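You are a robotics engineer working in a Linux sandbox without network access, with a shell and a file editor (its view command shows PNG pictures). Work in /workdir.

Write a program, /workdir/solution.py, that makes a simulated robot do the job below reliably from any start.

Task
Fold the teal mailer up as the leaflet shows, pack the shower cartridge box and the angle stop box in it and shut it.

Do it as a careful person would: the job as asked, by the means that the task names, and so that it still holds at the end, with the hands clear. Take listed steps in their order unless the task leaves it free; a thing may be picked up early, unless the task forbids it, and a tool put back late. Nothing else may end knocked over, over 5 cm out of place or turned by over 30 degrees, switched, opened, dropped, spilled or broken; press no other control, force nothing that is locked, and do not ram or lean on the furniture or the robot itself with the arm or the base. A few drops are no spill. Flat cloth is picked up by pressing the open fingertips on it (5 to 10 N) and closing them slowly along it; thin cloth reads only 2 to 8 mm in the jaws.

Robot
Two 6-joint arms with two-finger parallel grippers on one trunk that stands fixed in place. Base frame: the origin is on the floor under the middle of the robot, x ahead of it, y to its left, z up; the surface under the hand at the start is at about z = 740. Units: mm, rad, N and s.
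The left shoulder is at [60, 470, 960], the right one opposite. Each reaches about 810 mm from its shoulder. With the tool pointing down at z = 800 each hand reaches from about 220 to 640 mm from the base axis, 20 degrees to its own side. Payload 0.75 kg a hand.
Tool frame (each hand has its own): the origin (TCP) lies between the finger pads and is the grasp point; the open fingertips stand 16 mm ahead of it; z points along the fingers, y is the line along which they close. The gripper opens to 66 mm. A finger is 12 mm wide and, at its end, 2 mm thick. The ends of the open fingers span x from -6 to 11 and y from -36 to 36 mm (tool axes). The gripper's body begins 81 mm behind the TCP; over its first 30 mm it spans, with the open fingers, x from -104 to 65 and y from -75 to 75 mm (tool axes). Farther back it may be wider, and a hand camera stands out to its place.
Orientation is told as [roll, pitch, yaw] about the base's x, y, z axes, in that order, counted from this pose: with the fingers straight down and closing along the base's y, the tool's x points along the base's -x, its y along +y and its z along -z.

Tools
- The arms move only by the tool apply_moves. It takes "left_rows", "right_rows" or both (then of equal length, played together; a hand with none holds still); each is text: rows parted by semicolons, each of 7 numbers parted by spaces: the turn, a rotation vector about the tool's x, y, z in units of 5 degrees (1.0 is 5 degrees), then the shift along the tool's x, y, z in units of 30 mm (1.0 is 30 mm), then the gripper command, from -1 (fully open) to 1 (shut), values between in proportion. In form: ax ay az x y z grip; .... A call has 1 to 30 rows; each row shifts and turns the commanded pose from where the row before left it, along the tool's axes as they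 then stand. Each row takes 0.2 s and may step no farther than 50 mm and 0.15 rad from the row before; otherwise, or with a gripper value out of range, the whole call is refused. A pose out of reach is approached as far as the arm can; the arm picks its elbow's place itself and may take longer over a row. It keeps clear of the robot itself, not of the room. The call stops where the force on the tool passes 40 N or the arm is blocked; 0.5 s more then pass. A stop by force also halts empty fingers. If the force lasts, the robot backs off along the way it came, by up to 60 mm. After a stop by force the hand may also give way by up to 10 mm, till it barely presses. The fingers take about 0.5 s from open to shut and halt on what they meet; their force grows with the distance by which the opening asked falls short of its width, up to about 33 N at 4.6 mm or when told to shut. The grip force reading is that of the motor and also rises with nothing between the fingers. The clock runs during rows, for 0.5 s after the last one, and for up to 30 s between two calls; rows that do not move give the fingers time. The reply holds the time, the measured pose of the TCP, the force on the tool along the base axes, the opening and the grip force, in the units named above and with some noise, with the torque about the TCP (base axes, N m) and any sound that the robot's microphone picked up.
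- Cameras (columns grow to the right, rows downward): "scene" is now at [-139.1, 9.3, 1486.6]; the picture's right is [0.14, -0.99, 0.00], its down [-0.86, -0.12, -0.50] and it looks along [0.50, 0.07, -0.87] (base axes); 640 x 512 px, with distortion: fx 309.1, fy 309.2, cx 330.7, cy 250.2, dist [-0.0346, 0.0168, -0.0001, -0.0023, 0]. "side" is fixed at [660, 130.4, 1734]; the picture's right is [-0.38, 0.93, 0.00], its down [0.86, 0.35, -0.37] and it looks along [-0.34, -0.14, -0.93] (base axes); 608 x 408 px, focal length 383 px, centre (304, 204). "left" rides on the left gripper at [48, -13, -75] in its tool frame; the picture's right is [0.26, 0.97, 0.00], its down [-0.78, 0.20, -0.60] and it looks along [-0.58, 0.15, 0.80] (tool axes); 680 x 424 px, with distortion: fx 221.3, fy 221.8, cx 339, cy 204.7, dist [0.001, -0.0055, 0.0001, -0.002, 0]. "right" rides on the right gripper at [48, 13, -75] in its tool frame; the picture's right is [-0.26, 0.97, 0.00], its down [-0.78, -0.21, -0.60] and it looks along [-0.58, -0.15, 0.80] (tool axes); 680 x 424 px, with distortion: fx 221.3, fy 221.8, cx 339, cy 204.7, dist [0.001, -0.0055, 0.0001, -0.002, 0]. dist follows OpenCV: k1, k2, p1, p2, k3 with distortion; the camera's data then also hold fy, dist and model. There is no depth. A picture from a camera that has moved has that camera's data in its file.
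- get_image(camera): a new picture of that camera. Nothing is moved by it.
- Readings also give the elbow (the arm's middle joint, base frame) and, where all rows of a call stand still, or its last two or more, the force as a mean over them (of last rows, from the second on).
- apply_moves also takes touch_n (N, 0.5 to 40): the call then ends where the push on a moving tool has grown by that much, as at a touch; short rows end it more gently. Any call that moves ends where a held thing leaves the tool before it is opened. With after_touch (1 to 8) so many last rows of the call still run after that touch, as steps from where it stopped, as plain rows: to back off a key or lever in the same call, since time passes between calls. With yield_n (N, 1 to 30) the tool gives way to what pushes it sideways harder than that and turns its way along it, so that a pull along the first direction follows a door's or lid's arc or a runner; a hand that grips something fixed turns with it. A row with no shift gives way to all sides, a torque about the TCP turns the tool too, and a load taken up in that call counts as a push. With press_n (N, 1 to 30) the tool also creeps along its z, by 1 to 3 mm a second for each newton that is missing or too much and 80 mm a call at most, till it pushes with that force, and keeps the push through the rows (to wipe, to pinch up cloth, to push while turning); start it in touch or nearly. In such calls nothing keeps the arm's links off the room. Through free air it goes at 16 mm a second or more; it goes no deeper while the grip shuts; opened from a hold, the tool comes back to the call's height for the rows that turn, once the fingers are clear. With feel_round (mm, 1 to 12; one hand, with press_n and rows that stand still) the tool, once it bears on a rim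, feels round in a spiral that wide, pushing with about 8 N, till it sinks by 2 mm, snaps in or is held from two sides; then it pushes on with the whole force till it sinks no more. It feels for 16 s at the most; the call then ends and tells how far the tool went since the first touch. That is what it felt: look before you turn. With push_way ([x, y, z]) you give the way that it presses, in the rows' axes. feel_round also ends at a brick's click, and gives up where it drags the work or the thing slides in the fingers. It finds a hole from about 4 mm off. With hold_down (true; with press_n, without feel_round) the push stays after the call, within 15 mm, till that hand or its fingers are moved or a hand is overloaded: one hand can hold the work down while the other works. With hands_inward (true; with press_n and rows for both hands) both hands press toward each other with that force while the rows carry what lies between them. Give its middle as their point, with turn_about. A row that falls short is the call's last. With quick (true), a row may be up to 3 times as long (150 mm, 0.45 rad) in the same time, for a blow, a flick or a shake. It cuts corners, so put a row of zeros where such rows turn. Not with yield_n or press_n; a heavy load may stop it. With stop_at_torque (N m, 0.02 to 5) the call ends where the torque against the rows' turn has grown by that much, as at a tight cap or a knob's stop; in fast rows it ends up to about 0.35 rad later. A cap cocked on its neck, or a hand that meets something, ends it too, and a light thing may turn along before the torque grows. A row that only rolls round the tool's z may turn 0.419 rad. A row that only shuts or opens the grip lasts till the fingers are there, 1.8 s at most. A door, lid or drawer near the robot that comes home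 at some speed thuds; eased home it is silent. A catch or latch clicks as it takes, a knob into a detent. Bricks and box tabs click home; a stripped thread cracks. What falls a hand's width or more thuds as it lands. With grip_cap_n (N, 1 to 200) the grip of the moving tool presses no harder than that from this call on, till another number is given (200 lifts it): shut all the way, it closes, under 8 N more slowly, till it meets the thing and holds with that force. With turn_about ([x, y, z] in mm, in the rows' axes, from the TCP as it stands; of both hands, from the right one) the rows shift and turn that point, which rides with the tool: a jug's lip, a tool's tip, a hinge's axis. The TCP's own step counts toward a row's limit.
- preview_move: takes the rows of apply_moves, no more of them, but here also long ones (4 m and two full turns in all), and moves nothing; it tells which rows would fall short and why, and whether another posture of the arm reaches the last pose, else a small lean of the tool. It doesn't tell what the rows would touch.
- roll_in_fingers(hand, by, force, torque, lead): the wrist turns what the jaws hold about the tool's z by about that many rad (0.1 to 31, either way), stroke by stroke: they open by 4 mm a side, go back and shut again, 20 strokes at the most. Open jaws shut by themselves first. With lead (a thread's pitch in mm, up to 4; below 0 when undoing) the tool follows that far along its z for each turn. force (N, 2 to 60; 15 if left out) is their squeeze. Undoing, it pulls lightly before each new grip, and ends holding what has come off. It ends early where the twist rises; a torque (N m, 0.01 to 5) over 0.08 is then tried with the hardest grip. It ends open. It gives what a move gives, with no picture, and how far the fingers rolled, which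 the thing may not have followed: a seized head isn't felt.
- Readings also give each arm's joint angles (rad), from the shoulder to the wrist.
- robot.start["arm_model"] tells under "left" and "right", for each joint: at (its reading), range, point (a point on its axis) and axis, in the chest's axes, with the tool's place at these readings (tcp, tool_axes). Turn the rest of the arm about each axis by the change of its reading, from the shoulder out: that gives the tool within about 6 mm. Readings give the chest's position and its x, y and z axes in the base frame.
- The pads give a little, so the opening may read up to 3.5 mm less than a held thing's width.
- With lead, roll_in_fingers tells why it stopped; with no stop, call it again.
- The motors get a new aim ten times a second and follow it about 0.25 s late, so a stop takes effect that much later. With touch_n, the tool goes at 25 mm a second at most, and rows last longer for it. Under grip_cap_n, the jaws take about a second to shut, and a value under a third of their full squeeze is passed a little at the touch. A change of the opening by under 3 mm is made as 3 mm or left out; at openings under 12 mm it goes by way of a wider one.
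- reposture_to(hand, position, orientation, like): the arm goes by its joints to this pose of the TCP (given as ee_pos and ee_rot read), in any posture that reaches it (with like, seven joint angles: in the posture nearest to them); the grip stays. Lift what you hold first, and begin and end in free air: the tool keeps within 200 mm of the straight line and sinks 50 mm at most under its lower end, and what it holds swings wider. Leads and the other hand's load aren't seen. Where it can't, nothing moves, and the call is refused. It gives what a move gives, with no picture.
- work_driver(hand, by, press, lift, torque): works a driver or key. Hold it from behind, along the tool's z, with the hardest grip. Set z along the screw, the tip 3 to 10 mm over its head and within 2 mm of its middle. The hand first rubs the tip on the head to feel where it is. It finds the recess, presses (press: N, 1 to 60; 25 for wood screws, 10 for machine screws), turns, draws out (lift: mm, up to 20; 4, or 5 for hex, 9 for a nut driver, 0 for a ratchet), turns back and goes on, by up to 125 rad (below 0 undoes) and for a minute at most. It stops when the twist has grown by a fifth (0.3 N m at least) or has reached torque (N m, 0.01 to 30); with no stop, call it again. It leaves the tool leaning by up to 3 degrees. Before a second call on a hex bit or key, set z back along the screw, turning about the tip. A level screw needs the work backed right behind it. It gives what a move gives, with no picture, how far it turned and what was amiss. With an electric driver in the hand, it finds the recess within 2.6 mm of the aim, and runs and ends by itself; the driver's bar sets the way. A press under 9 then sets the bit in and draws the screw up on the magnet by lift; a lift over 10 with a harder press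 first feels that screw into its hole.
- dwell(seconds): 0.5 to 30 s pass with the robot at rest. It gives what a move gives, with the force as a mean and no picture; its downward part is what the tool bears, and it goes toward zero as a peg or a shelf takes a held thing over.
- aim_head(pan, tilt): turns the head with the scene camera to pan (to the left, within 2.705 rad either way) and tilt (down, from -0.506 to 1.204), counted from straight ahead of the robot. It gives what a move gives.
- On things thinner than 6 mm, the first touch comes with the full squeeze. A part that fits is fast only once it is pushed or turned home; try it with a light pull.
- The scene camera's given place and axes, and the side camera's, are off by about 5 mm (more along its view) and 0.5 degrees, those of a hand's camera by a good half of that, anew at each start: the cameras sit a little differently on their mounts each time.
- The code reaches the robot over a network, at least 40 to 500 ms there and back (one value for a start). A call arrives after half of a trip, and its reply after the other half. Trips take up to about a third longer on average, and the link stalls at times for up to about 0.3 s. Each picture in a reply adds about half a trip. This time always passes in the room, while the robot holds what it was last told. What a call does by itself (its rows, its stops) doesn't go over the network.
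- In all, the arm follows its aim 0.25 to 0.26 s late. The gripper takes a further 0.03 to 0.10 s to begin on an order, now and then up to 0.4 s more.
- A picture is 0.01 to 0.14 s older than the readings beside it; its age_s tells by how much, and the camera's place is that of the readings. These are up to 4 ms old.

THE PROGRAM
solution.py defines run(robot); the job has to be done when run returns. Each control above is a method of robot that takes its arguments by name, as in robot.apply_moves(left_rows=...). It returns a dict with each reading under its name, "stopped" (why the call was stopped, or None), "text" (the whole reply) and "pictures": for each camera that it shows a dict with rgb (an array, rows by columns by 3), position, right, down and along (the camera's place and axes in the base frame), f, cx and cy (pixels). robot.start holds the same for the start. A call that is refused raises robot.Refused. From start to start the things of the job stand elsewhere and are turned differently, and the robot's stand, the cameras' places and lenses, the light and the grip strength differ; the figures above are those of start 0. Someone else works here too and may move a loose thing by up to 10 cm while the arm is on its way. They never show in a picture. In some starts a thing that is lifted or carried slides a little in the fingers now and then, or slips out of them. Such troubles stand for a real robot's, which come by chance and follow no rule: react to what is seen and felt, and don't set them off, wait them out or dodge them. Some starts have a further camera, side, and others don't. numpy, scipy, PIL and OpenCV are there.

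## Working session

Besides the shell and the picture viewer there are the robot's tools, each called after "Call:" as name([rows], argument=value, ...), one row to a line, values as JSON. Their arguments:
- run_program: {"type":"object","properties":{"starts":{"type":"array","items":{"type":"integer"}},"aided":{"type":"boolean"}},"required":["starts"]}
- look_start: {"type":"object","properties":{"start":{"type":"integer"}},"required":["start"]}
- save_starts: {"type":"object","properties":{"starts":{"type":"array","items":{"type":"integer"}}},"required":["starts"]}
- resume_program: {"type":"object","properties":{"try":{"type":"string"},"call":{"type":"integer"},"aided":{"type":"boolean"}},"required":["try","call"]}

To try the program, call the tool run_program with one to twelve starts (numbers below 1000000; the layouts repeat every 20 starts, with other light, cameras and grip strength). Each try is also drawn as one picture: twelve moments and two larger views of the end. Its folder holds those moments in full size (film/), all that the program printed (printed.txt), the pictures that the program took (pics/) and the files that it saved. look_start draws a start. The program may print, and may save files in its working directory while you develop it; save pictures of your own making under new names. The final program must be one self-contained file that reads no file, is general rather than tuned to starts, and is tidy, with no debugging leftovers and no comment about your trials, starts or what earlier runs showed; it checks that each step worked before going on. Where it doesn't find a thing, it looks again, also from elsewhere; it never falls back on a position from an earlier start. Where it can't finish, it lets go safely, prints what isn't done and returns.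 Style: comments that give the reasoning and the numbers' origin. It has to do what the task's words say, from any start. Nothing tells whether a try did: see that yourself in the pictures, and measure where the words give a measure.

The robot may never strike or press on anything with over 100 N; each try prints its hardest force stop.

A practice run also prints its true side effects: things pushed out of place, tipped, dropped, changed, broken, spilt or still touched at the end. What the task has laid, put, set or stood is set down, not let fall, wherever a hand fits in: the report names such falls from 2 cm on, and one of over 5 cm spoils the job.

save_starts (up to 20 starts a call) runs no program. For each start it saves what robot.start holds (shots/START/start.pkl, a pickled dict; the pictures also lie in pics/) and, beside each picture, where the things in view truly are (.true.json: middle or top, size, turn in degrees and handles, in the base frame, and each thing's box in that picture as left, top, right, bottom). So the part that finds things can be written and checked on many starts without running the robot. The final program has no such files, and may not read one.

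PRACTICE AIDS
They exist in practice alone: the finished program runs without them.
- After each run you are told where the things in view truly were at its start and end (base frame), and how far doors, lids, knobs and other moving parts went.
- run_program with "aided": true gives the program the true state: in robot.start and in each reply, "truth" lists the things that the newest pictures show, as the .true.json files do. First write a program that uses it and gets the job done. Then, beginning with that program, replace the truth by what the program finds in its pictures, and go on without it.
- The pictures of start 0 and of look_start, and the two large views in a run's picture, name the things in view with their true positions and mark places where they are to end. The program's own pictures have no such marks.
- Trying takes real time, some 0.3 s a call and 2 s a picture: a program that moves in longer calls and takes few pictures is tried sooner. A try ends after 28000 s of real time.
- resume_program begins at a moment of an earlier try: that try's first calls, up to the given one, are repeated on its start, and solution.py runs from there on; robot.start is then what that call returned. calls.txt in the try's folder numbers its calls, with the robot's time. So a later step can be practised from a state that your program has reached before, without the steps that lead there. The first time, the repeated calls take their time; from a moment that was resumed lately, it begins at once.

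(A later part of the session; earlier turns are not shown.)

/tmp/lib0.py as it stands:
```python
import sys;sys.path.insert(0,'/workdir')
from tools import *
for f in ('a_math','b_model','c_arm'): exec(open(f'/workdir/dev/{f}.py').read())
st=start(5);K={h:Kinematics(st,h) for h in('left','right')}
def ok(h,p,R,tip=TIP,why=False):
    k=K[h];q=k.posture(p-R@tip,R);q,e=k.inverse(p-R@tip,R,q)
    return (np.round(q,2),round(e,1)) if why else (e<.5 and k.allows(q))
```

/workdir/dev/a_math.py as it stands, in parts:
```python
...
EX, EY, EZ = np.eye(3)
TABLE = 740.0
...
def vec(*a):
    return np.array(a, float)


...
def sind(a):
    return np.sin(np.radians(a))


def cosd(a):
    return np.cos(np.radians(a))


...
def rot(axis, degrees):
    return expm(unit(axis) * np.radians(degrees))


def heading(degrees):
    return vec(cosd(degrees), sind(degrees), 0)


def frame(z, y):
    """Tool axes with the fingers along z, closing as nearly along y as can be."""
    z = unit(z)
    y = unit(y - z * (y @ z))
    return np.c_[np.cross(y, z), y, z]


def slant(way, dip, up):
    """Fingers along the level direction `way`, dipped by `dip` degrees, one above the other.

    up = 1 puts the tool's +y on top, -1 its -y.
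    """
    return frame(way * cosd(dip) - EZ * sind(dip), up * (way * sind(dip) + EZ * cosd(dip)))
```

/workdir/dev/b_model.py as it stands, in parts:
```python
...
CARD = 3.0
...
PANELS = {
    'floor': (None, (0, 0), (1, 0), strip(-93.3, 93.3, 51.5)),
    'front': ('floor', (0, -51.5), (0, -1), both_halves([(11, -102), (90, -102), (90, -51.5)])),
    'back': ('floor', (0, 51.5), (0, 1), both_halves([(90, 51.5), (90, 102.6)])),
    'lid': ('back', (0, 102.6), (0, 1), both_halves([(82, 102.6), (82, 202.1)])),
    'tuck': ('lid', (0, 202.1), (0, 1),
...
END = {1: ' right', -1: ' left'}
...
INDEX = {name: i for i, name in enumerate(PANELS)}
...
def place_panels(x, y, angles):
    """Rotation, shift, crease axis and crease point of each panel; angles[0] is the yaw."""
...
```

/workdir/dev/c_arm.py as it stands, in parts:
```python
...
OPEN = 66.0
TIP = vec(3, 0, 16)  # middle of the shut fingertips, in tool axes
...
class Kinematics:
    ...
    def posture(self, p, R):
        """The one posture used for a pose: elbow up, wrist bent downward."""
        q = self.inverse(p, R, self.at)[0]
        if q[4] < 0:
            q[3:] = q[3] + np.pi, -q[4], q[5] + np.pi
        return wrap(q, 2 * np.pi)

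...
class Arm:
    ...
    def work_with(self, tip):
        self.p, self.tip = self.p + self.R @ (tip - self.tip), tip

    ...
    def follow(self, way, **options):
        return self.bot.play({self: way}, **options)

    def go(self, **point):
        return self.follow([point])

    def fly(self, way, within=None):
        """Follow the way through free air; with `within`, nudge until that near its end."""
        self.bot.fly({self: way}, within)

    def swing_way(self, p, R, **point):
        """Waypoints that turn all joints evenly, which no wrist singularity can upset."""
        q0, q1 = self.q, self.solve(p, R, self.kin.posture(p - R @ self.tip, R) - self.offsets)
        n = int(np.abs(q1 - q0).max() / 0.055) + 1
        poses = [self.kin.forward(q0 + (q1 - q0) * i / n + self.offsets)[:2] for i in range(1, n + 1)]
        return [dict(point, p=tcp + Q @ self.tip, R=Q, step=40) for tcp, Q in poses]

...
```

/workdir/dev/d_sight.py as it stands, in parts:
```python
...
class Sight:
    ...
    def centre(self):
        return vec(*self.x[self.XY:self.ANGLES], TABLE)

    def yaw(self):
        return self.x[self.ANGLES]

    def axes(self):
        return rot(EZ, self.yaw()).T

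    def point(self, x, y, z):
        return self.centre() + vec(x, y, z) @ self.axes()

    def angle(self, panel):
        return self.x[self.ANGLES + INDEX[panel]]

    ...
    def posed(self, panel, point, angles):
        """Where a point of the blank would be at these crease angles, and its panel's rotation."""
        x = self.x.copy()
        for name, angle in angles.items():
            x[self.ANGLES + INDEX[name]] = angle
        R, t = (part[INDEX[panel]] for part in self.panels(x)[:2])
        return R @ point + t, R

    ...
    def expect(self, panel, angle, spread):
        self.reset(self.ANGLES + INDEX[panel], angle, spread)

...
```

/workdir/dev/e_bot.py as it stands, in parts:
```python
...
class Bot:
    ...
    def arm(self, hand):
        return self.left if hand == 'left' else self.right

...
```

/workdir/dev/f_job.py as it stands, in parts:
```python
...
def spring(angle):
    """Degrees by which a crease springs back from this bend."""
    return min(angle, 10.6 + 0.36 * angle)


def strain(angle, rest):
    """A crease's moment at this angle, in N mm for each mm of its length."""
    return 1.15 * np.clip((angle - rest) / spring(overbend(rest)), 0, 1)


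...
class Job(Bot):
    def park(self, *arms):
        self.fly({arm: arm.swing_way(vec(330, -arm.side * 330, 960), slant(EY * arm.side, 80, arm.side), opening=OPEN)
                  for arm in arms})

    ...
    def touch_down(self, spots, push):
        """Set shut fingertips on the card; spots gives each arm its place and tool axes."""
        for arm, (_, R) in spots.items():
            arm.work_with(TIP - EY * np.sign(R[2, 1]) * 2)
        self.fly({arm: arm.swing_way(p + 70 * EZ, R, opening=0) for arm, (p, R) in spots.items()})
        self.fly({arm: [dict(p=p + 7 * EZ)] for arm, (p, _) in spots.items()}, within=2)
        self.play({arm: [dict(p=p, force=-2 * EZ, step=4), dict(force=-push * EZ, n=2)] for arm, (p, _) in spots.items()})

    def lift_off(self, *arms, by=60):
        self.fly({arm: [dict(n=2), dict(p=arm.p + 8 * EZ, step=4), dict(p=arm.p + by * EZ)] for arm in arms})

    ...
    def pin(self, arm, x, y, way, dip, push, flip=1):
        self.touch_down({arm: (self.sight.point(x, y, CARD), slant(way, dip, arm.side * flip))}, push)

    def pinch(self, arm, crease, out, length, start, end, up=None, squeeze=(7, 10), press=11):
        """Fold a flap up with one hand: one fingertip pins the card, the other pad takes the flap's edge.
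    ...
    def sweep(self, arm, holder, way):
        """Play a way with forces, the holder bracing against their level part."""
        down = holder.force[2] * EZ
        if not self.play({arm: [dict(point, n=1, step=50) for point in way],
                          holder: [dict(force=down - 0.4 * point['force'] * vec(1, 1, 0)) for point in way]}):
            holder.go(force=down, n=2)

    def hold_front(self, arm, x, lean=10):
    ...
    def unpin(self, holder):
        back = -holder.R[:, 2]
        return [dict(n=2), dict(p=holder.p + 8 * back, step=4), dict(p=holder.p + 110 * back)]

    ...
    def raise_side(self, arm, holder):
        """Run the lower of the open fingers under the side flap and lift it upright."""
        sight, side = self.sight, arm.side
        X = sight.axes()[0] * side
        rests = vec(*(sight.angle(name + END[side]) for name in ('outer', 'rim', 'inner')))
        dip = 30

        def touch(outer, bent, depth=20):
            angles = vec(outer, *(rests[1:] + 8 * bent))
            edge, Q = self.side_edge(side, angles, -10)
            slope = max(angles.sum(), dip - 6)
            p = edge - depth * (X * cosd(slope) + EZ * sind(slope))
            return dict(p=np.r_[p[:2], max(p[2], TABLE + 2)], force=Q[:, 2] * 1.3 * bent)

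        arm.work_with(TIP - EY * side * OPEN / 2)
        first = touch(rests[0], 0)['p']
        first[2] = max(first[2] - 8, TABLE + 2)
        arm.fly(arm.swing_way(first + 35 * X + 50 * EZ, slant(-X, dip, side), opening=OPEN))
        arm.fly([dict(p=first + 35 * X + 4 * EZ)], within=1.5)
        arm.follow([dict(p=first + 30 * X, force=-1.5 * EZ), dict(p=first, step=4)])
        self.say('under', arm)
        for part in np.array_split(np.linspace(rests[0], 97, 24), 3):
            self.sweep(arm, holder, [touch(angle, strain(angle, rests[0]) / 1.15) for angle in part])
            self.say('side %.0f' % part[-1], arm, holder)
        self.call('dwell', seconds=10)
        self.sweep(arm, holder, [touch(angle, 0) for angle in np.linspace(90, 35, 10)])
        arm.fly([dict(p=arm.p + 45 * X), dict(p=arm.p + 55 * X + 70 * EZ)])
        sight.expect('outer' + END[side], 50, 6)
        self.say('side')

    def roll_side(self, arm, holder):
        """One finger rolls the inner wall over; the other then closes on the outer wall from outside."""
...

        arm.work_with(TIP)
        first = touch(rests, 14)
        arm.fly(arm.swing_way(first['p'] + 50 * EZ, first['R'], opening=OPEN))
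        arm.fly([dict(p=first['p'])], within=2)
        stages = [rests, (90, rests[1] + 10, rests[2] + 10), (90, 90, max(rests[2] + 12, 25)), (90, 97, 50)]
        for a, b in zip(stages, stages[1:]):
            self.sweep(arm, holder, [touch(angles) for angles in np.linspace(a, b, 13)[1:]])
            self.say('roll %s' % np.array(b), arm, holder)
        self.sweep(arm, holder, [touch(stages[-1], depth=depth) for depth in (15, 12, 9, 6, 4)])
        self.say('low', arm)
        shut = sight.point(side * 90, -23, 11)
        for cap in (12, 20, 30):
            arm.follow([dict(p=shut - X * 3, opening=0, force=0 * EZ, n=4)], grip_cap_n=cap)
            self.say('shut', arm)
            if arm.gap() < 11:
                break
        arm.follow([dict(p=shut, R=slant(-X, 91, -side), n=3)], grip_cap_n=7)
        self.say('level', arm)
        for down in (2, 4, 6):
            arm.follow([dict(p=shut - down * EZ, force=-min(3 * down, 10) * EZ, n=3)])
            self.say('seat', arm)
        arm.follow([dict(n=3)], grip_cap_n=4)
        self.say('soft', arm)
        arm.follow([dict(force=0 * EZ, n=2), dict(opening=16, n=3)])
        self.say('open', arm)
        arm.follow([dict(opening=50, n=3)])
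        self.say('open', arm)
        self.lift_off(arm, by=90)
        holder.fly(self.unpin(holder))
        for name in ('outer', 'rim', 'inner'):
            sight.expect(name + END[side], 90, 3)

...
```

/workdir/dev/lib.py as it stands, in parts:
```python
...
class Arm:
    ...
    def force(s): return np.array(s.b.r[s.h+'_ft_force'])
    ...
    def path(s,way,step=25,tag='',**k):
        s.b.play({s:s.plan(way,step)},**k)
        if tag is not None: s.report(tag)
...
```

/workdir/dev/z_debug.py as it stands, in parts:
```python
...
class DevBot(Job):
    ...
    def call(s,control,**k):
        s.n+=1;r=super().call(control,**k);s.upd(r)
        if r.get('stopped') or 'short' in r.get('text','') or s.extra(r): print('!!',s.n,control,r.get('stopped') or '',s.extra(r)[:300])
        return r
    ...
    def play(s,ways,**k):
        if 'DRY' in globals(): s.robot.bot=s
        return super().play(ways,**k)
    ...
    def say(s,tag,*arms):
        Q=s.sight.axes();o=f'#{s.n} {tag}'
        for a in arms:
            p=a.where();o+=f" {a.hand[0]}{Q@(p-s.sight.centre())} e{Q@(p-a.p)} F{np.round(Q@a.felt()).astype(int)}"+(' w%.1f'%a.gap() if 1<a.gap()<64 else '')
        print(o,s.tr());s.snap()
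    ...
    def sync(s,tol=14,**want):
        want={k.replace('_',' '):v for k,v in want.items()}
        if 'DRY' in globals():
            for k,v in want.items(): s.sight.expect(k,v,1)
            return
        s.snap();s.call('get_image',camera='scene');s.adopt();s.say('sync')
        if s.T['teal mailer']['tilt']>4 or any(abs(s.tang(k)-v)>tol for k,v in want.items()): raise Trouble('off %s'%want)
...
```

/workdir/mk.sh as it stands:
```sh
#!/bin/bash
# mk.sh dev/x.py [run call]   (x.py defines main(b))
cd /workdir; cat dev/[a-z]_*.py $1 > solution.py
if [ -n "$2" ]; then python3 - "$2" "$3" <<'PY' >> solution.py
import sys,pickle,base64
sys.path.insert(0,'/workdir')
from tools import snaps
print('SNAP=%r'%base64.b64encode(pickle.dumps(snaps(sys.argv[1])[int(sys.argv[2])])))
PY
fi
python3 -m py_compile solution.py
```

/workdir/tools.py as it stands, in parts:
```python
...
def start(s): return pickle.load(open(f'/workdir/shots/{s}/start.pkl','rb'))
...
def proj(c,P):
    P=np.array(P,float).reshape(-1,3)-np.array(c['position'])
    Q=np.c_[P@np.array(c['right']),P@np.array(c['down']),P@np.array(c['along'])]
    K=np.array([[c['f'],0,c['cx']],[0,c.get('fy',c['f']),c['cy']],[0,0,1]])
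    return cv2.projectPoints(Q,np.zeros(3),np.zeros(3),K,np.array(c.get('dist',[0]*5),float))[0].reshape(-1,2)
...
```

View /workdir/runs/044_start5/film.png

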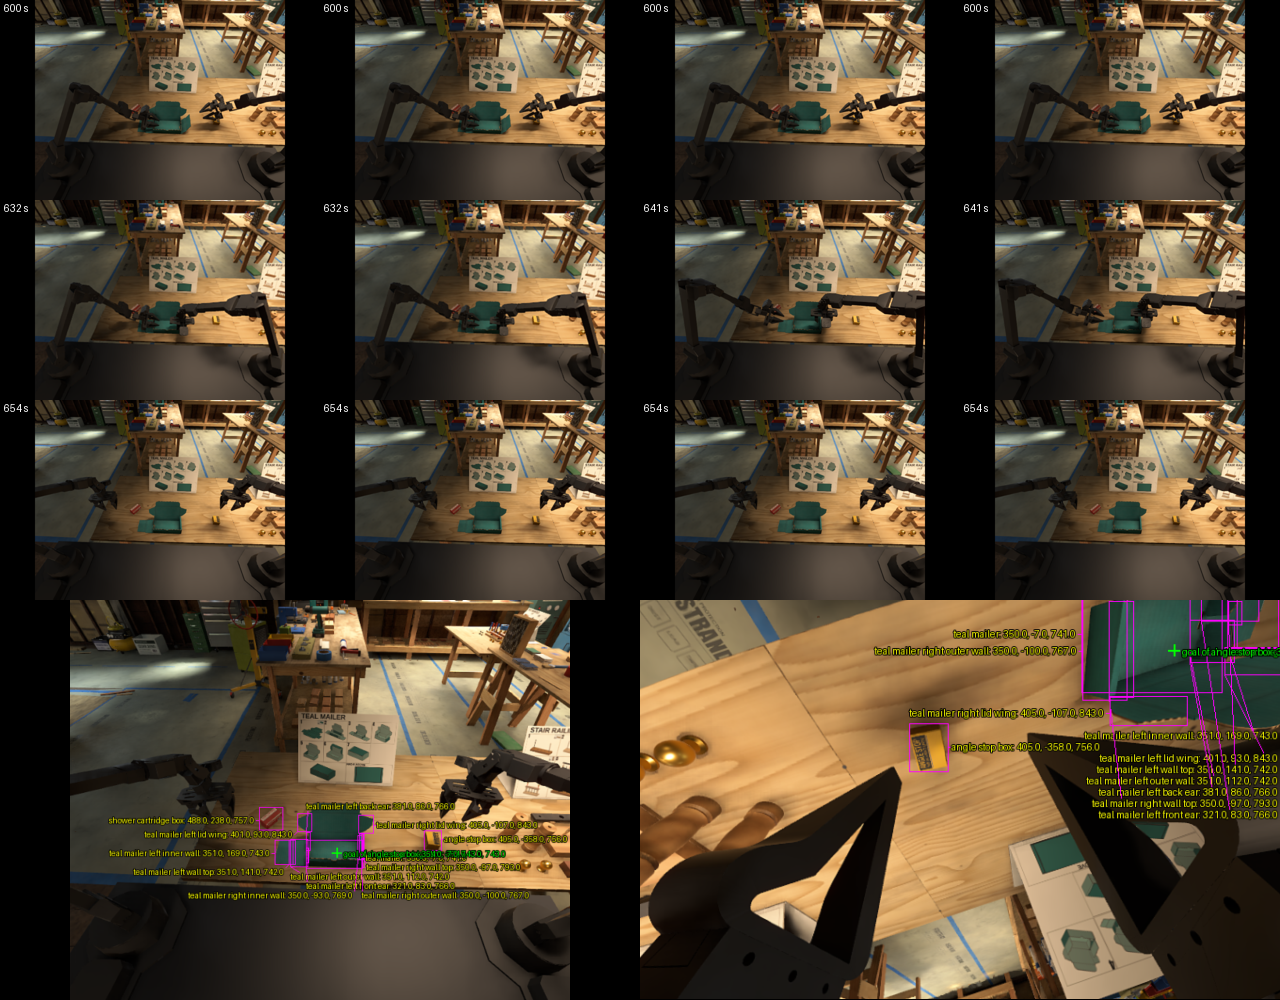

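```bash
cd /workdir; cat > dev/x15.py <<'E'
def main(b):
    S=b.sight;L,R=b.arms
    b.S['verbose']=0
    for A,H in ((L,R),):
        s=A.side;e=END[s];b.S['panel']='outer'+e
        X,Y,_=S.axes()
        b.pinch(A,S.point(s*148,-22,0),X*s,51.8,0,36,up=-s)
        b.sync(**{'outer'+e:2,'rim'+e:2,'inner'+e:8})
        b.pin(H,-s*45,-22,X*s,72,15,-1)
        b.raise_side(A,H);b.sync(**{'outer'+e:54})
        b.roll_side(A,H);b.sync(**{'outer'+e:90,'rim'+e:85,'inner'+e:95})
    b.park(L,R);b.sync()
E
python3 - <<'E'
s=open('/workdir/dev/f_job.py').read()
s=s.replace("TABLE + 2)], force=Q","TABLE + 3.5)], force=Q").replace("first[2] = max(first[2] - 8, TABLE + 2)","first[2] = max(first[2] - 8, TABLE + 2.5)")
s=s.replace("arm.follow([dict(p=first + 30 * X, force=-1.5 * EZ), dict(p=first, step=4)])","arm.follow([dict(p=first + 30 * X), dict(p=first, step=4)])")
s=s.replace("for cap in (12, 20, 30):","for cap in (20, 30):")
s=s.replace("""        for down in (2, 4, 6):
            arm.follow([dict(p=shut - down * EZ, force=-min(3 * down, 10) * EZ, n=3)])""","""        for down in (2, 4, 6, 7):
            arm.follow([dict(p=shut - down * EZ, force=-min(3 * down, 10) * EZ, n=3)])""")
open('/workdir/dev/f_job.py','w').write(s)
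E
./mk.sh dev/x15.py 044 226; python3 dry.py 5
```

```text
dry ok ['END 271 ir=98 fel=90 rr=81 or=90 fer=89 ol=1 ber=89 front=90 bel=82 wr=1 back=88 wl=14 M=(350 -7 741 y-90 t0)']   ** CLOSE 235 ['main:1134', 'pinch:786'] {'left front ear left': 8, 'left wing left': 9}
   ** CLOSE 236 ['main:1134', 'pinch:794'] {'left front ear left': 8, 'left wing left': 9}
   ** CLOSE 237 ['main:1134', 'pinch:795'] {'left wing left': 10}
   ** CLOSE 241 ['pin:752', 'touch_down:714'] {'right outer right': 11, 'right rim right': 8, 'right inner right': 10}
   ** CLOSE 246 ['raise_side:971', 'sweep:801'] {'right rim right': 10, 'right inner right': 11}
   ** CLOSE 247 ['raise_side:971', 'sweep:801'] {'right rim right': 10, 'right inner right': 11}
   ** CLOSE 248 ['raise_side:971', 'sweep:801'] {'right rim right': 9, 'right inner right': 11}
   ** CLOSE 250 ['raise_side:974', 'sweep:801'] {'right rim right': 10, 'right inner right': 11}
   ** CLOSE 255 ['roll_side:1004', 'sweep:801'] {'right rim right': 10, 'right inner right': 11}
   ** CLOSE 256 ['roll_side:1004', 'sweep:801'] {'left inner left': 10, 'right rim right': 9, 'right inner right': 11}
   ** CLOSE 257 ['roll_side:1004', 'sweep:801'] {'right rim right': 10, 'right inner right': 11, 'hands': 0}
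   ** CLOSE 258 ['roll_side:1006', 'sweep:801'] {'right rim right': 10, 'right inner right': 11, 'hands': -4}
   ** CLOSE 259 ['main:1138', 'roll_side:1010'] {'hands': -1}
   ** CLOSE 260 ['main:1138', 'roll_side:1014'] {'hands': 8}
   ** CLOSE 262 ['main:1138', 'roll_side:1017'] {'left inner left': 9}
   ** CLOSE 263 ['main:1138', 'roll_side:1017'] {'left inner left': 9}
   ** CLOSE 264 ['main:1138', 'roll_side:1017'] {'left inner left': 9}
   ** CLOSE 265 ['main:1138', 'roll_side:1019'] {'left inner left': 9}
   ** CLOSE 267 ['main:1138', 'roll_side:1023'] {'left inner left': 3}
   ** CLOSE 268 ['roll_side:1025', 'lift_off:717'] {'left inner left': 3, 'left finger in flight outer left': 5, 'left finger in flight rim left': 2, 'left finger in flight inner left': 2}
   ** CLOSE 269 ['main:1138', 'roll_side:1026'] {'right rim right': 11, 'right finger in flight rim right': 11, 'right finger in flight inner right': 9}
```

```bash
cd /workdir; python3 - <<'E'
s=open('/workdir/dev/f_job.py').read()
s=s.replace("""            self.say('roll %s' % np.array(b), arm, holder)
""","""            self.say('roll %s' % np.array(b), arm, holder)
            if b is stages[2] and sight.angle('outer' + END[-side]) > 60:
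                # The hands would meet from here on, and the flap is now pushed downward anyway.
                self.press_rim(holder)
""")
s+='''
    def press_rim(self, arm, push=14):
        """Change from pinning the floor to lying across the finished wall on the arm's own side."""
        sight, side = self.sight, arm.side
        X = sight.axes()[0] * side
        arm.fly([dict(n=2), dict(p=arm.p + 8 * EZ, step=4), dict(p=arm.p + 90 * EZ + 25 * X)])
        R = slant(-X, 50, -side)
        arm.work_with(TIP - EY * np.sign(R[2, 1]) * 2)
        p = sight.point(side * 88.5, -15, 54.5)
        arm.fly([dict(p=p + 30 * EZ, R=R), dict(p=p + 6 * EZ)], within=1.5)
        arm.follow([dict(p=p, force=-2 * EZ, step=3), dict(force=-push * EZ, n=2)])
        self.say('on rim', arm)
'''
open('/workdir/dev/f_job.py','w').write(s)
E
./mk.sh dev/x15.py 044 226; python3 dry.py 5 2>&1 | tail -14 | cut -c1-220
```

```text
   ** CLOSE 235 ['main:1149', 'pinch:786'] {'left front ear left': 8, 'left wing left': 9}
   ** CLOSE 236 ['main:1149', 'pinch:794'] {'left front ear left': 8, 'left wing left': 9}
   ** CLOSE 237 ['main:1149', 'pinch:795'] {'left wing left': 10}
   ** CLOSE 241 ['pin:752', 'touch_down:714'] {'right outer right': 11, 'right rim right': 8, 'right inner right': 10}
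   ** CLOSE 246 ['raise_side:971', 'sweep:801'] {'right rim right': 10, 'right inner right': 11}
   ** CLOSE 247 ['raise_side:971', 'sweep:801'] {'right rim right': 10, 'right inner right': 11}
   ** CLOSE 248 ['raise_side:971', 'sweep:801'] {'right rim right': 9, 'right inner right': 11}
   ** CLOSE 250 ['raise_side:974', 'sweep:801'] {'right rim right': 10, 'right inner right': 11}
   ** CLOSE 255 ['roll_side:1004', 'sweep:801'] {'right rim right': 10, 'right inner right': 11}
   ** CLOSE 256 ['roll_side:1004', 'sweep:801'] {'left inner left': 10, 'right rim right': 9, 'right inner right': 11}
   ** CLOSE 257 ['roll_side:1008', 'press_rim:1059'] {'right rim right': 11, 'right finger in flight rim right': 11, 'right finger in flight inner right': 9}
dry ok ['TROUBLE the right hand cannot reach [333. -91. 827.]', 'END 257 ir=98 fel=90 rr=81 or=90 fer=89 ol=1 ber=89 front=90 bel=82 wr=1 back=88 wl=14 M=(350 -7 741 y-90 t0)']
```

```bash
cd /workdir; python3 - <<'E'
s=open('/workdir/dev/f_job.py').read()
s=s[:s.index("\n    def press_rim")]
s=s.replace("""                self.press_rim(holder)
""","""                holder.fly(self.unpin(holder))
                self.park(holder)
""")
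s=s.replace("""        self.lift_off(arm, by=90)
        holder.fly(self.unpin(holder))
""","""        self.lift_off(arm, by=90)
        if holder.force.any():
            holder.fly(self.unpin(holder))
""")
s=s.replace("""        down = holder.force[2] * EZ
        if not self.play({arm: [dict(point, n=1, step=50) for point in way],
                          holder: [dict(force=down - 0.4 * point['force'] * vec(1, 1, 0)) for point in way]}):
            holder.go(force=down, n=2)
""","""        down, ways = holder.force[2] * EZ, {arm: [dict(point, n=1, step=50) for point in way]}
        if down.any():
            ways[holder] = [dict(force=down - 0.4 * point['force'] * vec(1, 1, 0)) for point in way]
        if not self.play(ways) and down.any():
            holder.go(force=down, n=2)
""")
open('/workdir/dev/f_job.py','w').write(s)
E
./mk.sh dev/x15.py 044 226; python3 dry.py 5 2>&1 | tail -12 | cut -c1-220
```

```text
   ** CLOSE 248 ['raise_side:972', 'sweep:803'] {'right rim right': 9, 'right inner right': 11}
   ** CLOSE 250 ['raise_side:975', 'sweep:803'] {'right rim right': 10, 'right inner right': 11}
   ** CLOSE 255 ['roll_side:1005', 'sweep:803'] {'right rim right': 10, 'right inner right': 11}
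   ** CLOSE 256 ['roll_side:1005', 'sweep:803'] {'left inner left': 10, 'right rim right': 9, 'right inner right': 11}
   ** CLOSE 257 ['main:1144', 'roll_side:1009'] {'right rim right': 11, 'right finger in flight rim right': 11, 'right finger in flight inner right': 9}
   ** CLOSE 265 ['main:1144', 'roll_side:1022'] {'left inner left': 9}
   ** CLOSE 266 ['main:1144', 'roll_side:1022'] {'left inner left': 9}
   ** CLOSE 267 ['main:1144', 'roll_side:1022'] {'left inner left': 9}
   ** CLOSE 268 ['main:1144', 'roll_side:1024'] {'left inner left': 9}
   ** CLOSE 270 ['main:1144', 'roll_side:1028'] {'left inner left': 3}
   ** CLOSE 271 ['roll_side:1030', 'lift_off:717'] {'left inner left': 3, 'left finger in flight outer left': 5, 'left finger in flight rim left': 2, 'left finger in flight inner left': 2}
dry ok ['END 273 ir=98 fel=90 rr=81 or=90 fer=89 ol=1 ber=89 front=90 bel=82 wr=1 back=88 wl=14 M=(350 -7 741 y-90 t0)']
```

Call:
resume_program(try="044_start5", call=226, aided=true)

```text
start 5: the program ran to its end; ended at 797 s after 53 calls; force stops 0; side effects: none; picture: runs/045_start5/film.png
truly, at the start (base frame, mm): teal mailer middle [402.0, -22.0, 741.0], turned -88.0 degrees; shower cartridge box middle [488.0, 238.0, 757.0], turned -36.0 degrees; teal mailer inside top [406.0, -22.0, 743.0], turned -88.0 degrees; angle stop box middle [405.0, -358.0, 756.0], turned 173.0 degrees; teal mailer right inner wall middle [407.0, -198.0, 741.0], turned to 0.0 degrees (shut 90.0, open 0.0); teal mailer left front ear middle [323.0, 88.0, 741.0], turned to -0.0 degrees (shut 90.0, open 0.0); teal mailer right wall top middle [406.0, -170.0, 741.0], turned to -0.0 degrees (shut 90.0, open 0.0); teal mailer right outer wall middle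 [405.0, -141.0, 741.0], turned to -0.0 degrees (shut 90.0, open 0.0); teal mailer right front ear middle [330.0, -137.0, 741.0], turned to -0.0 degrees (shut 90.0, open 0.0); teal mailer left wall top middle [398.0, 126.0, 741.0], turned to -0.0 degrees (shut 90.0, open 0.0); teal mailer left inner wall middle [397.0, 154.0, 741.0], turned to 0.0 degrees (shut 90.0, open 0.0); teal mailer left outer wall middle [398.0, 97.0, 741.0], turned to -0.0 degrees (shut 90.0, open 0.0); teal mailer right back ear middle [481.0, -132.0, 741.0], turned to 0.0 degrees (shut 90.0, open 0.0); teal mailer front wall middle [325.0, -24.0, 741.0], turned to 0.0 degrees (shut 90.0, open 0.0); teal mailer left back ear middle [474.0, 92.0, 741.0], turned to 0.0 degrees (shut 90.0, open 0.0); teal mailer right lid wing middle [558.0, -118.0, 741.0], turned to 0.0 degrees (shut 90.0, open 0.0)
truly, at the end (base frame, mm): teal mailer middle [352.0, -16.0, 741.0], turned -91.0 degrees; shower cartridge box middle [488.0, 238.0, 757.0], turned -36.0 degrees; teal mailer inside top [356.0, -17.0, 743.0], turned -91.0 degrees; angle stop box middle [405.0, -358.0, 756.0], turned 173.0 degrees; teal mailer right lid wing middle [403.0, -118.0, 843.0], turned to 1.3 degrees (shut 90.0, open 0.0); teal mailer right wall top middle [350.0, -107.0, 793.0], turned to 81.6 degrees (shut 90.0, open 0.0); teal mailer left lid wing middle [389.0, 68.0, 844.0], turned to 79.9 degrees (shut 90.0, open 0.0); teal mailer right outer wall middle [350.0, -110.0, 767.0], turned to 89.5 degrees (shut 90.0, open 0.0); teal mailer right front ear middle [321.0, -106.0, 766.0], turned to 89.4 degrees (shut 90.0, open 0.0); teal mailer right inner wall middle [350.0, -103.0, 769.0], turned to 97.5 degrees (shut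 90.0, open 0.0); teal mailer right back ear middle [380.0, -107.0, 766.0], turned to 89.4 degrees (shut 90.0, open 0.0); teal mailer left wall top middle [353.0, 74.0, 793.0], turned to 82.4 degrees (shut 90.0, open 0.0); teal mailer left outer wall middle [353.0, 77.0, 767.0], turned to 89.5 degrees (shut 90.0, open 0.0); teal mailer tuck flap middle [407.0, -18.0, 914.0], turned to 0.0 degrees (shut 90.0, open 0.0); teal mailer left front ear middle [324.0, 74.0, 766.0], turned to 89.4 degrees (shut 90.0, open 0.0); teal mailer left inner wall middle [353.0, 70.0, 769.0], turned to 96.7 degrees (shut 90.0, open 0.0)
truly, parts that move: teal mailer right inner wall turns from 90 (shut) to 0 (open) degrees: 0 at the start, 0 to 110.4 on the way, 97.5 at the end; teal mailer left front ear turns from 90 (shut) to 0 (open) degrees: -0 at the start, -0 to 94.7 on the way, 89.4 at the end; teal mailer right wall top turns from 90 (shut) to 0 (open) degrees: -0 at the start, -0 to 98.3 on the way, 81.6 at the end; teal mailer right outer wall turns from 90 (shut) to 0 (open) degrees: -0 at the start, -0 to 90.5 on the way, 89.5 at the end; teal mailer right front ear turns from 90 (shut) to 0 (open) degrees: -0 at the start, -0 to 90 on the way, 89.4 at the end; teal mailer left wall top turns from 90 (shut) to 0 (open) degrees: -0 at the start, -0 to 98.9 on the way, 82.4 at the end; teal mailer left inner wall turns from 90 (shut) to 0 (open) degrees: 0 at the start, 0 to 111.4 on the way, 96.7 at the end; teal mailer left outer wall turns from 90 (shut) to 0 (open) degrees: -0 at the start, -0.1 to 90.6 on the way, 89.5 at the end
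#239 pinch w53.8/57.9 F19 | 9:-0 w-4 g8 18:-0 w-4 g9 27:-0 w-4 g8 36:-0 w-8 g8 il=11 ol=0 M=(352 -12 742 y-90 t0)
#240 sync 
#248 under l[-186.3   -7.     1.9] e[-5.5  3.  -0.6] F[-8 -4  9] rr=82 M=(350 -14 741 y-90 t0)
#249 side 30 l[-160.6   -9.8   54.3] e[-0.7  0.2  0.2] F[-2  0 -5] r[ 45.3 -25.9   1.6] e[ 0.3 -3.9 -1.4] F[ 3 -1 21] rl=7 il=20 ol=28
#250 side 63 l[-122.2   -9.6   81.7] e[-2.8  0.4 -0.6] F[-2  0 -2] r[ 45.4 -25.8   1.6] e[ 0.4 -3.8 -1.4] F[ 4 -1 21] rl=8 il=21 ol=58
#251 side 97 l[-84.6   1.5  78.1] e[-14.4  11.5  -5.1] F[-12  -2   3] r[ 45.7 -25.6   1.5] e[ 0.7 -3.6 -1.5] F[ 3 -1 20] rl=9 il=3 ol=91 bel=91 back=84 wl=102 M=(350 -14 741 y-91 t0)
#254 side rl=1 il=2 ol=51 bel=92 back=88 wl=67 lid=-2 M=(351 -14 741 y-91 t0)
#255 sync 
#259 roll [90.  11.4 12. ] l[-118.1  -21.5   78.4] e[-4.4  1.5 -0.5] F[-9 -5  6] r[ 44.2 -23.7   1.5] e[ 0.8 -3.4 -1.5] F[ 4 -3 18] rl=6 il=5 ol=90 wl=104
#260 roll [90 90 25] l[-79.2 -21.4  36.1] e[-2.3  1.6 -2.2] F[-2 -2  2] w42.7 r[ 44.1 -23.8   1.6] e[ 0.8 -3.5 -1.4] F[ 2 -1 21] rl=98 il=18 bel=90 wl=82
#264 roll [90 97 50] l[-81.2 -19.9  29.2] e[0.6 3.1 1.3] F[-4 -2  4] w27.4 r[315.8 -17.4 221.6] e[-0.5 -1.9  1.6] F[-2  3  0] rl=99 il=50 wl=97 lid=-1 M=(352 -16 741 y-91 t0)
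#265 low l[-78.2 -19.5  16.8] e[-0.3  3.5  0.3] F[-5 -2  4] w34.7 fel=89 rl=98 ol=89 bel=89 wl=104 M=(352 -15 741 y-91 t0)
#266 shut l[-83.5 -19.1  16. ] e[3.5 3.9 5. ] F[5 1 3] w9.1 fel=90 rl=69 il=111 ol=90 bel=90 wl=86 lid=0 M=(352 -19 741 y-91 t0)
#267 level l[-86.  -20.4  16. ] e[4.  2.6 5. ] F[6 3 2] w8.3 wl=82 M=(351 -17 743 y-91 t1)
#268 seat l[-85.9 -20.3  15.9] e[4.1 2.7 6.9] F[-2 -3 19] w8.3 M=(351 -17 742 y-91 t0)
#269 seat l[-85.9 -20.2  15.5] e[4.1 2.8 8.5] F[-2 -2 23] w8.3 rl=74 il=106
#270 seat l[-85.8 -20.2  14.7] e[4.2 2.8 9.7] F[-1 -3 24] w8.5 rl=79 il=101
!! 271 apply_moves  heard: click
#271 seat l[-85.7 -20.1  14.5] e[ 4.3  2.9 10.5] F[-3 -3 28] w8.5 rl=81 il=100 back=89
#272 soft l[-85.7 -20.   14.3] e[ 4.3  3.  10.3] F[-3 -3 27] w8.5 rl=82 il=98
#273 open l[-86.1 -19.4  12.8] e[3.9 3.6 8.8] F[-1 -2  0] w16.5 fel=89 il=97 bel=89 M=(351 -17 741 y-91 t0)
#274 open l[-86.2 -19.2  12.5] e[3.8 3.8 8.5] F[-3 -3  1] w50.6 
#276 sync 
#279 sync wl=80 M=(352 -16 741 y-91 t0)
END 279 ir=98 fel=89 rr=82 or=90 fer=89 rl=82 il=97 ol=90 ber=89 front=90 bel=89 wr=1 back=89 wl=80 M=(352 -16 741 y-91 t0)
```

```bash
cd /workdir
python3 - <<'E'
import sys;sys.path.insert(0,'/workdir')
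from tools import *
exec(open('/tmp/lib0.py').read()) if False else None
from scipy.spatial.transform import Rotation as Rot
st=start(0);ims=[]
for cam in('scene','side'):
    c=st['pictures'][cam];k=5
    for h in('left','right'):
        p=np.array(st[h+'_ee_pos']);R=Rot.from_euler('xyz',st[h+'_ee_rot']).as_matrix()@np.diag([-1.,1,-1])
        m=proj(c,p+R@[0,0,-80])[0].astype(int);x0,y0=max(m[0]-65,0),max(m[1]-65,0)
        im=np.zeros((130,130,3),np.uint8);cr=c['rgb'][y0:y0+130,x0:x0+130];im[:cr.shape[0],:cr.shape[1]]=cr
        im=cv2.resize(((im/255.)**.5*255).astype(np.uint8),None,fx=k,fy=k,interpolation=cv2.INTER_CUBIC)
        for P,col in (([0,75,-81],(255,0,0)),([0,-75,-81],(255,0,0)),([0,75,-111],(255,0,0)),([0,-75,-111],(255,0,0)),([0,33,16],(0,255,0)),([0,-33,16],(0,255,0)),([-104,0,-111],(0,0,255)),([65,0,-81],(0,0,255))):
            u=(proj(c,p+R@P)[0]-[x0,y0]+.5)*k;cv2.circle(im,tuple(u.astype(int)),3,col,-1)
        ims.append(im)
cv2.imwrite('pics/s.png',np.vstack([np.hstack(ims[:2]),np.hstack(ims[2:])])[...,::-1])
E
```

```text
(no output)
```

View /workdir/pics/s.png

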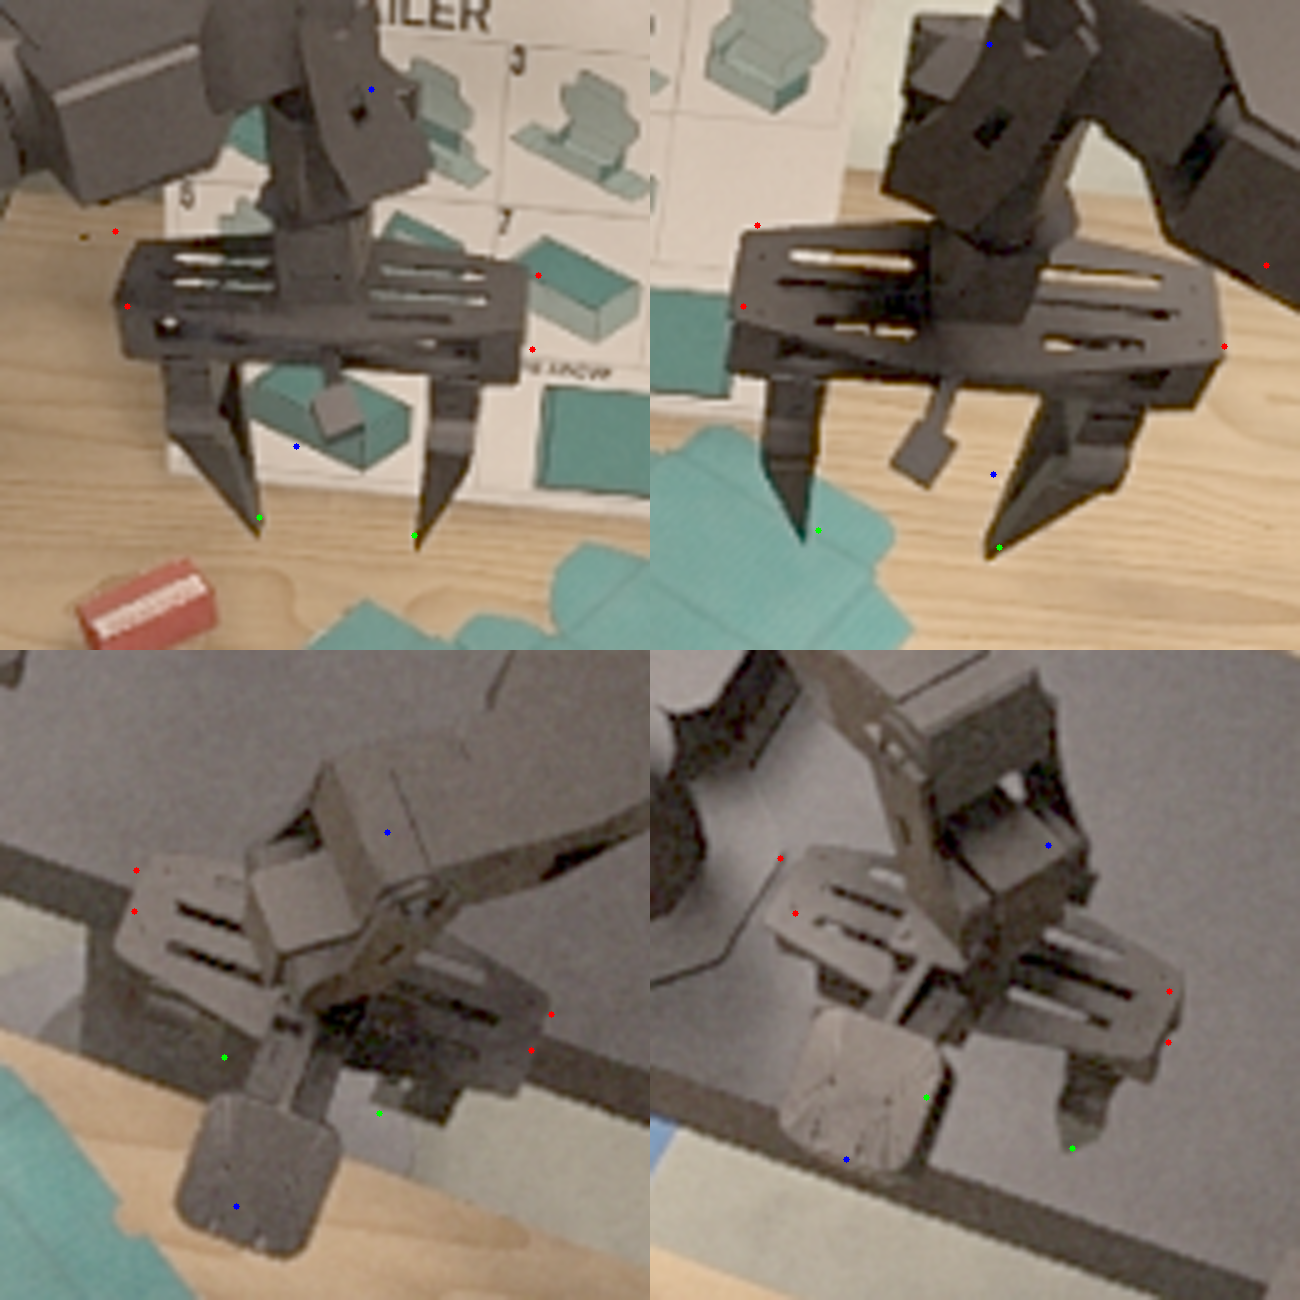

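```bash
cd /workdir; cat >> dev/f_job.py <<'E'

    def pick(self, arm, centre, yaw, size):
        """Take a box from above, across its width."""
        p = vec(*centre[:2], TABLE + size[2] - 14)
        R = min((frame(-EZ, heading(yaw + turn)) for turn in (90, -90)), key=lambda R: abs(arm.kin.posture(p, R)[5]))
        arm.work_with(TIP)
        arm.fly(arm.swing_way(p + 90 * EZ, R, opening=OPEN))
        arm.fly([dict(p=p + 25 * EZ)], within=1.5)
        arm.fly([dict(p=p, step=10)])
        arm.follow([dict(opening=0, n=6)], grip_cap_n=8)
        self.say('gripped', arm)
        arm.follow([dict(p=p + 15 * EZ, step=5), dict(p=p + 90 * EZ)])
        self.say('lifted', arm)

    def place(self, arm, x, closing, size):
        """Set the held box down inside, the hand leaning away from the lid."""
        sight, side = self.sight, arm.side
        X, Y, _ = sight.axes()
        p, down = sight.point(x, 1, CARD + size[2] - 14), rot(X, 18) @ -EZ
        R = frame(down, closing)
        R = max((R, R @ rot(EZ, 180)), key=lambda R: R[:, 0] @ (Y - side * X))
        arm.fly(arm.swing_way(sight.point(side * 190, -10, 110), R))
        arm.fly([dict(p=p + 75 * EZ), dict(p=p + 45 * EZ)], within=1.5)
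        self.say('over', arm)
        arm.fly([dict(p=p + 12 * EZ, step=8)])
        self.say('low', arm)
        arm.follow([dict(p=p + 1 * EZ, force=-2 * EZ, step=3)])
        self.say('down', arm)
        arm.follow([dict(opening=size[1] + 8, force=0 * EZ, n=4)])
        self.say('let go', arm)
        arm.fly([dict(p=p - 20 * down, step=5), dict(p=p - 20 * down + 70 * EZ), dict(p=sight.point(side * 190, -10, 130))])
        self.say('out', arm)

    def steady(self, arm):
        """Hold the box down by the rim on the arm's own side."""
        sight, side = self.sight, arm.side
        self.touch_down({arm: (sight.point(side * 89.5, 5, 54.5), slant(-side * sight.axes()[0], 41, side))}, 10)

    def twist(self, arm, panel, point, inward, top, hold):
        """Grip a flap by its faces and turn it about its crease with the wrist.

        point, inward: where the fingertips go and the way they point, on the flat blank.
        """
        sight = self.sight
        held = frame(inward, EZ)
        held = min((held, held @ rot(EZ, 180)), key=lambda R: R[:2, 0] @ PANELS[panel][2])

        def pose(angle, back=0):
            p, Q = sight.posed(panel, point - back * held[:, 2], {panel: angle})
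            return dict(p=p, R=Q @ held)

        start, rest = sight.angle(panel), top - spring(top)
        arm.work_with(TIP)
        arm.fly(arm.swing_way(**pose(start, 70), opening=36))
        arm.fly([pose(start)], within=1.5)
        arm.follow([dict(opening=0, n=4)], grip_cap_n=200)
        self.say('gripped', arm)
        for part in np.array_split(np.linspace(start, top, 27), 3):
            arm.follow([pose(angle) for angle in part])
            self.say('twist %.0f' % part[-1], arm)
        self.call('dwell', seconds=hold)
        arm.follow([pose(angle) for angle in np.linspace(top, rest, 12)])
        self.say('back', arm)
        arm.fly([dict(opening=20, n=3), pose(rest, 70)])
        sight.expect(panel, rest, 5)
        self.say('free')

    def fold_wing(self, arm):
        side = arm.side
        self.twist(arm, 'wing' + END[side], vec(side * 110, 166, CARD / 2), vec(-side * sind(25), -cosd(25), 0), 150, 30)

    def start_tuck(self, arm):
        side = arm.side
        self.twist(arm, 'tuck', vec(side * 62, 229, CARD / 2), vec(-side * cosd(10), -sind(10), 0), 98, 15)

    def crush_tuck(self, arm):
        """Roll the tuck flap down with one finger, then pinch it flat against the lid."""
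        sight, side = self.sight, arm.side
        X, Y, _ = sight.axes()
        R = frame(slant(-side * X, 75, 1)[:, 2], Y)
        R = min((R, R @ rot(EZ, 180)), key=lambda R: R[:, 0] @ X * side)
        rest = sight.angle('tuck')

        def touch(angle, clear=0):
            tip, Q = sight.posed('tuck', vec(side * 35, 233, -clear), {'tuck': angle})
            behind = (sight.posed('lid', vec(0, 172, 0), {})[0] - tip) @ Y
            opening = min(behind + np.interp(angle, (100, 140), (30, 0)), OPEN)
            return dict(p=tip + Y * opening / 2 + 1.5 * EZ, opening=opening, force=Q[:, 2] * 4 * strain(angle, rest) * (angle < 135))

        arm.work_with(TIP)
        first = touch(rest, 12)
        arm.fly(arm.swing_way(first['p'] + 40 * EZ, R, opening=OPEN))
        arm.fly([dict(p=first['p'])], within=2)
        for part in np.array_split(np.linspace(rest, 145, 21), 3):
            arm.follow([touch(angle) for angle in part])
            self.say('tuck %.0f' % part[-1], arm)
        arm.follow([dict(touch(172), opening=0, n=5)], grip_cap_n=12)
        self.say('pinched', arm)
        self.call('dwell', seconds=30)
        self.say('held', arm)
        arm.follow([dict(p=arm.p - 22 * Y, opening=OPEN, n=5)])
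        arm.fly([dict(p=arm.p + 70 * EZ)])
        sight.expect('tuck', 105, 5)
        self.say('free')

    def shut_lid(self, arm, holder):
        sight, side = self.sight, arm.side
        X, Y, _ = sight.axes()
        R = frame(slant(-side * X, 75, 1)[:, 2], Y)
        R = min((R, R @ rot(EZ, 180)), key=lambda R: R[:, 0] @ X * side)
        rest = sight.angle('lid')

        def touch(angle, clear=0):
            tip, Q = sight.posed('lid', vec(side * 20, 186, -clear), {'lid': angle})
            return dict(p=tip + 2 * Y + 1.5 * EZ, force=Q[:, 2] * 2 * strain(angle, rest))

        arm.work_with(TIP)
        first = touch(rest, 16)
        arm.fly(arm.swing_way(first['p'] + 70 * EZ, R, opening=0))
        arm.fly([dict(p=first['p'])], within=2)
        for part in np.array_split(np.linspace(rest, 88, 32), 8):
            arm.follow([touch(angle) for angle in part])
            self.say('lid %.0f' % part[-1], arm)
        for push in (5, 10, 16):
            arm.follow([dict(touch(90), force=-push * EZ, n=3)])
            self.say('press', arm)
        self.lift_off(arm)
        holder.fly(self.unpin(holder))
        sight.expect('lid', 90, 2)
E
cat > dev/x17.py <<'E'
def main(b):
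    S=b.sight;L,R=b.arms
    b.S['verbose']=0
    for A,name,x,c in ((L,'shower cartridge box',-31,1),(R,'angle stop box',44,0)):
        t=b.T[name];b.S['w']=t['size'][1]
        b.pick(A,t['centre'],t['yaw'],t['size'])
        b.place(A,x,S.axes()[c],t['size']);b.S['w']=0
        b.park(A);b.sync();t=b.T[name];print(name,S.axes()@(t['centre']-S.centre()),t['yaw']-S.yaw(),t['tilt'])
    for A,H in ((R,L),(L,R)):
        b.steady(H);b.fold_wing(A);b.sync(**{'wing'+END[A.side]:90})
        if A is R: H.fly(b.unpin(H));b.park(L,R)
    b.start_tuck(L);b.sync(tuck=52)
    b.crush_tuck(L);b.sync(tuck=105)
    b.shut_lid(L,R)
    b.park(L,R);b.sync()
E
./mk.sh dev/x17.py 045 279; python3 dry.py 5 2>&1 | cut -c1-220
```

```text
   ** CLOSE 291 ['main:1269', 'place:1087'] {'left finger in flight front': 11}
dry ok ['TROUBLE the right hand cannot reach [ 386. -120.  856.]', 'END 314 ir=98 fel=89 rr=82 or=90 fer=89 rl=82 il=97 ol=90 ber=89 front=90 bel=89 wr=1 back=89 wl=80 M=(352 -16 741 y-91 t0)']
```

```bash
cd /workdir; cat /tmp/lib0.py; python3 - <<'E'
exec(open('/tmp/lib0.py').read())
st=start(5)
for h,s in(('right',1),('left',-1)):
  k=Kinematics(st,h);print(k.low,k.high)
  for flip in(0,180):
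    o=[]
    for w in(0,30,60,90,120,150):
        ang=np.zeros(17);ang[0]=-90;ang[INDEX['back']]=90;ang[INDEX['wing '+h]]=w
        R,t,_,_=place_panels(352,0,ang);i=INDEX['wing '+h]
        held=frame(vec(-s*sind(25),-cosd(25),0),EZ);held=min((held,held@rot(EZ,180)),key=lambda R:R[0,0]*s)@rot(EZ,flip)
        Q=R[i]@held;p=R[i]@vec(s*110,166,1.5)+t[i]-Q@TIP
        q=k.posture(p,Q);o.append(str(np.round(np.degrees(q[3:])).astype(int)))
    print(h,flip,*o)
E
```

```text
import sys;sys.path.insert(0,'/workdir')
from tools import *
for f in ('a_math','b_model','c_arm'): exec(open(f'/workdir/dev/{f}.py').read())
st=start(5);K={h:Kinematics(st,h) for h in('left','right')}
def ok(h,p,R,tip=TIP,why=False):
    k=K[h];q=k.posture(p-R@tip,R);q,e=k.inverse(p-R@tip,R,q)
    return (np.round(q,2),round(e,1)) if why else (e<.5 and k.allows(q))
[-3.05433 -1.81514  0.03491 -3.05433 -1.8326  -3.05433] [3.05433 1.22173 3.10669 3.05433 2.19911 3.05433]
right 0 [ 28  46 110] [ 12  31 156] [ -18   33 -143] [ -29   50 -103] [-27  71 -79] [-22  94 -59]
right 180 [ 27  46 -68] [ 12  32 -24] [-18  34  36] [-28  51  76] [-26  71 101] [-22  93 121]
[-3.05433 -1.81514  0.03491 -3.05433 -1.8326  -3.05433] [3.05433 1.22173 3.10669 3.05433 2.19911 3.05433]
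left 0 [ 28  46 110] [ 12  31 156] [ -18   33 -143] [ -29   50 -103] [-27  71 -79] [-22  94 -59]
left 180 [ 27  46 -68] [ 12  32 -24] [-18  34  36] [-28  51  76] [-26  71 101] [-22  93 121]
```

```bash
cd /workdir; python3 - <<'E'
s=open('/workdir/dev/f_job.py').read()
s=s.replace("""        held = frame(inward, EZ)
        held = min((held, held @ rot(EZ, 180)), key=lambda R: R[:2, 0] @ PANELS[panel][2])
""","""        p, Q = sight.posed(panel, point, {panel: top / 2})
        held = min((frame(inward, way) for way in (EZ, -EZ)), key=lambda R: abs(arm.kin.posture(p, Q @ R)[5]))
""")
open('/workdir/dev/f_job.py','w').write(s)
E
./mk.sh dev/x17.py 045 279; python3 dry.py 5 2>&1 | cut -c1-220
```

```text
   ** CLOSE 291 ['main:1269', 'place:1087'] {'left finger in flight front': 11}
   ** CLOSE 316 ['fold_wing:1126', 'twist:1115'] {'right tuck': 5}
   ** CLOSE 318 ['fold_wing:1126', 'twist:1118'] {'right tuck': 5}
   ** CLOSE 330 ['fold_wing:1126', 'twist:1115'] {'left tuck': 5}
   ** CLOSE 332 ['fold_wing:1126', 'twist:1118'] {'left tuck': 5}
   ** CLOSE 363 ['main:1276', 'shut_lid:1178'] {'left tuck': 7}
   ** CLOSE 364 ['main:1276', 'shut_lid:1181'] {'left tuck': 0}
   ** CLOSE 365 ['main:1276', 'shut_lid:1181'] {'left tuck': -8}
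   ** CLOSE 366 ['main:1276', 'shut_lid:1181'] {'left tuck': -14, 'left wing left': 8}
   ** CLOSE 367 ['shut_lid:1183', 'lift_off:717'] {'left tuck': 4}
dry ok ['END 370 ir=98 fel=89 rr=82 or=90 fer=89 rl=82 il=97 ol=90 ber=89 front=90 bel=89 wr=1 back=89 wl=80 M=(352 -16 741 y-91 t0)']
```

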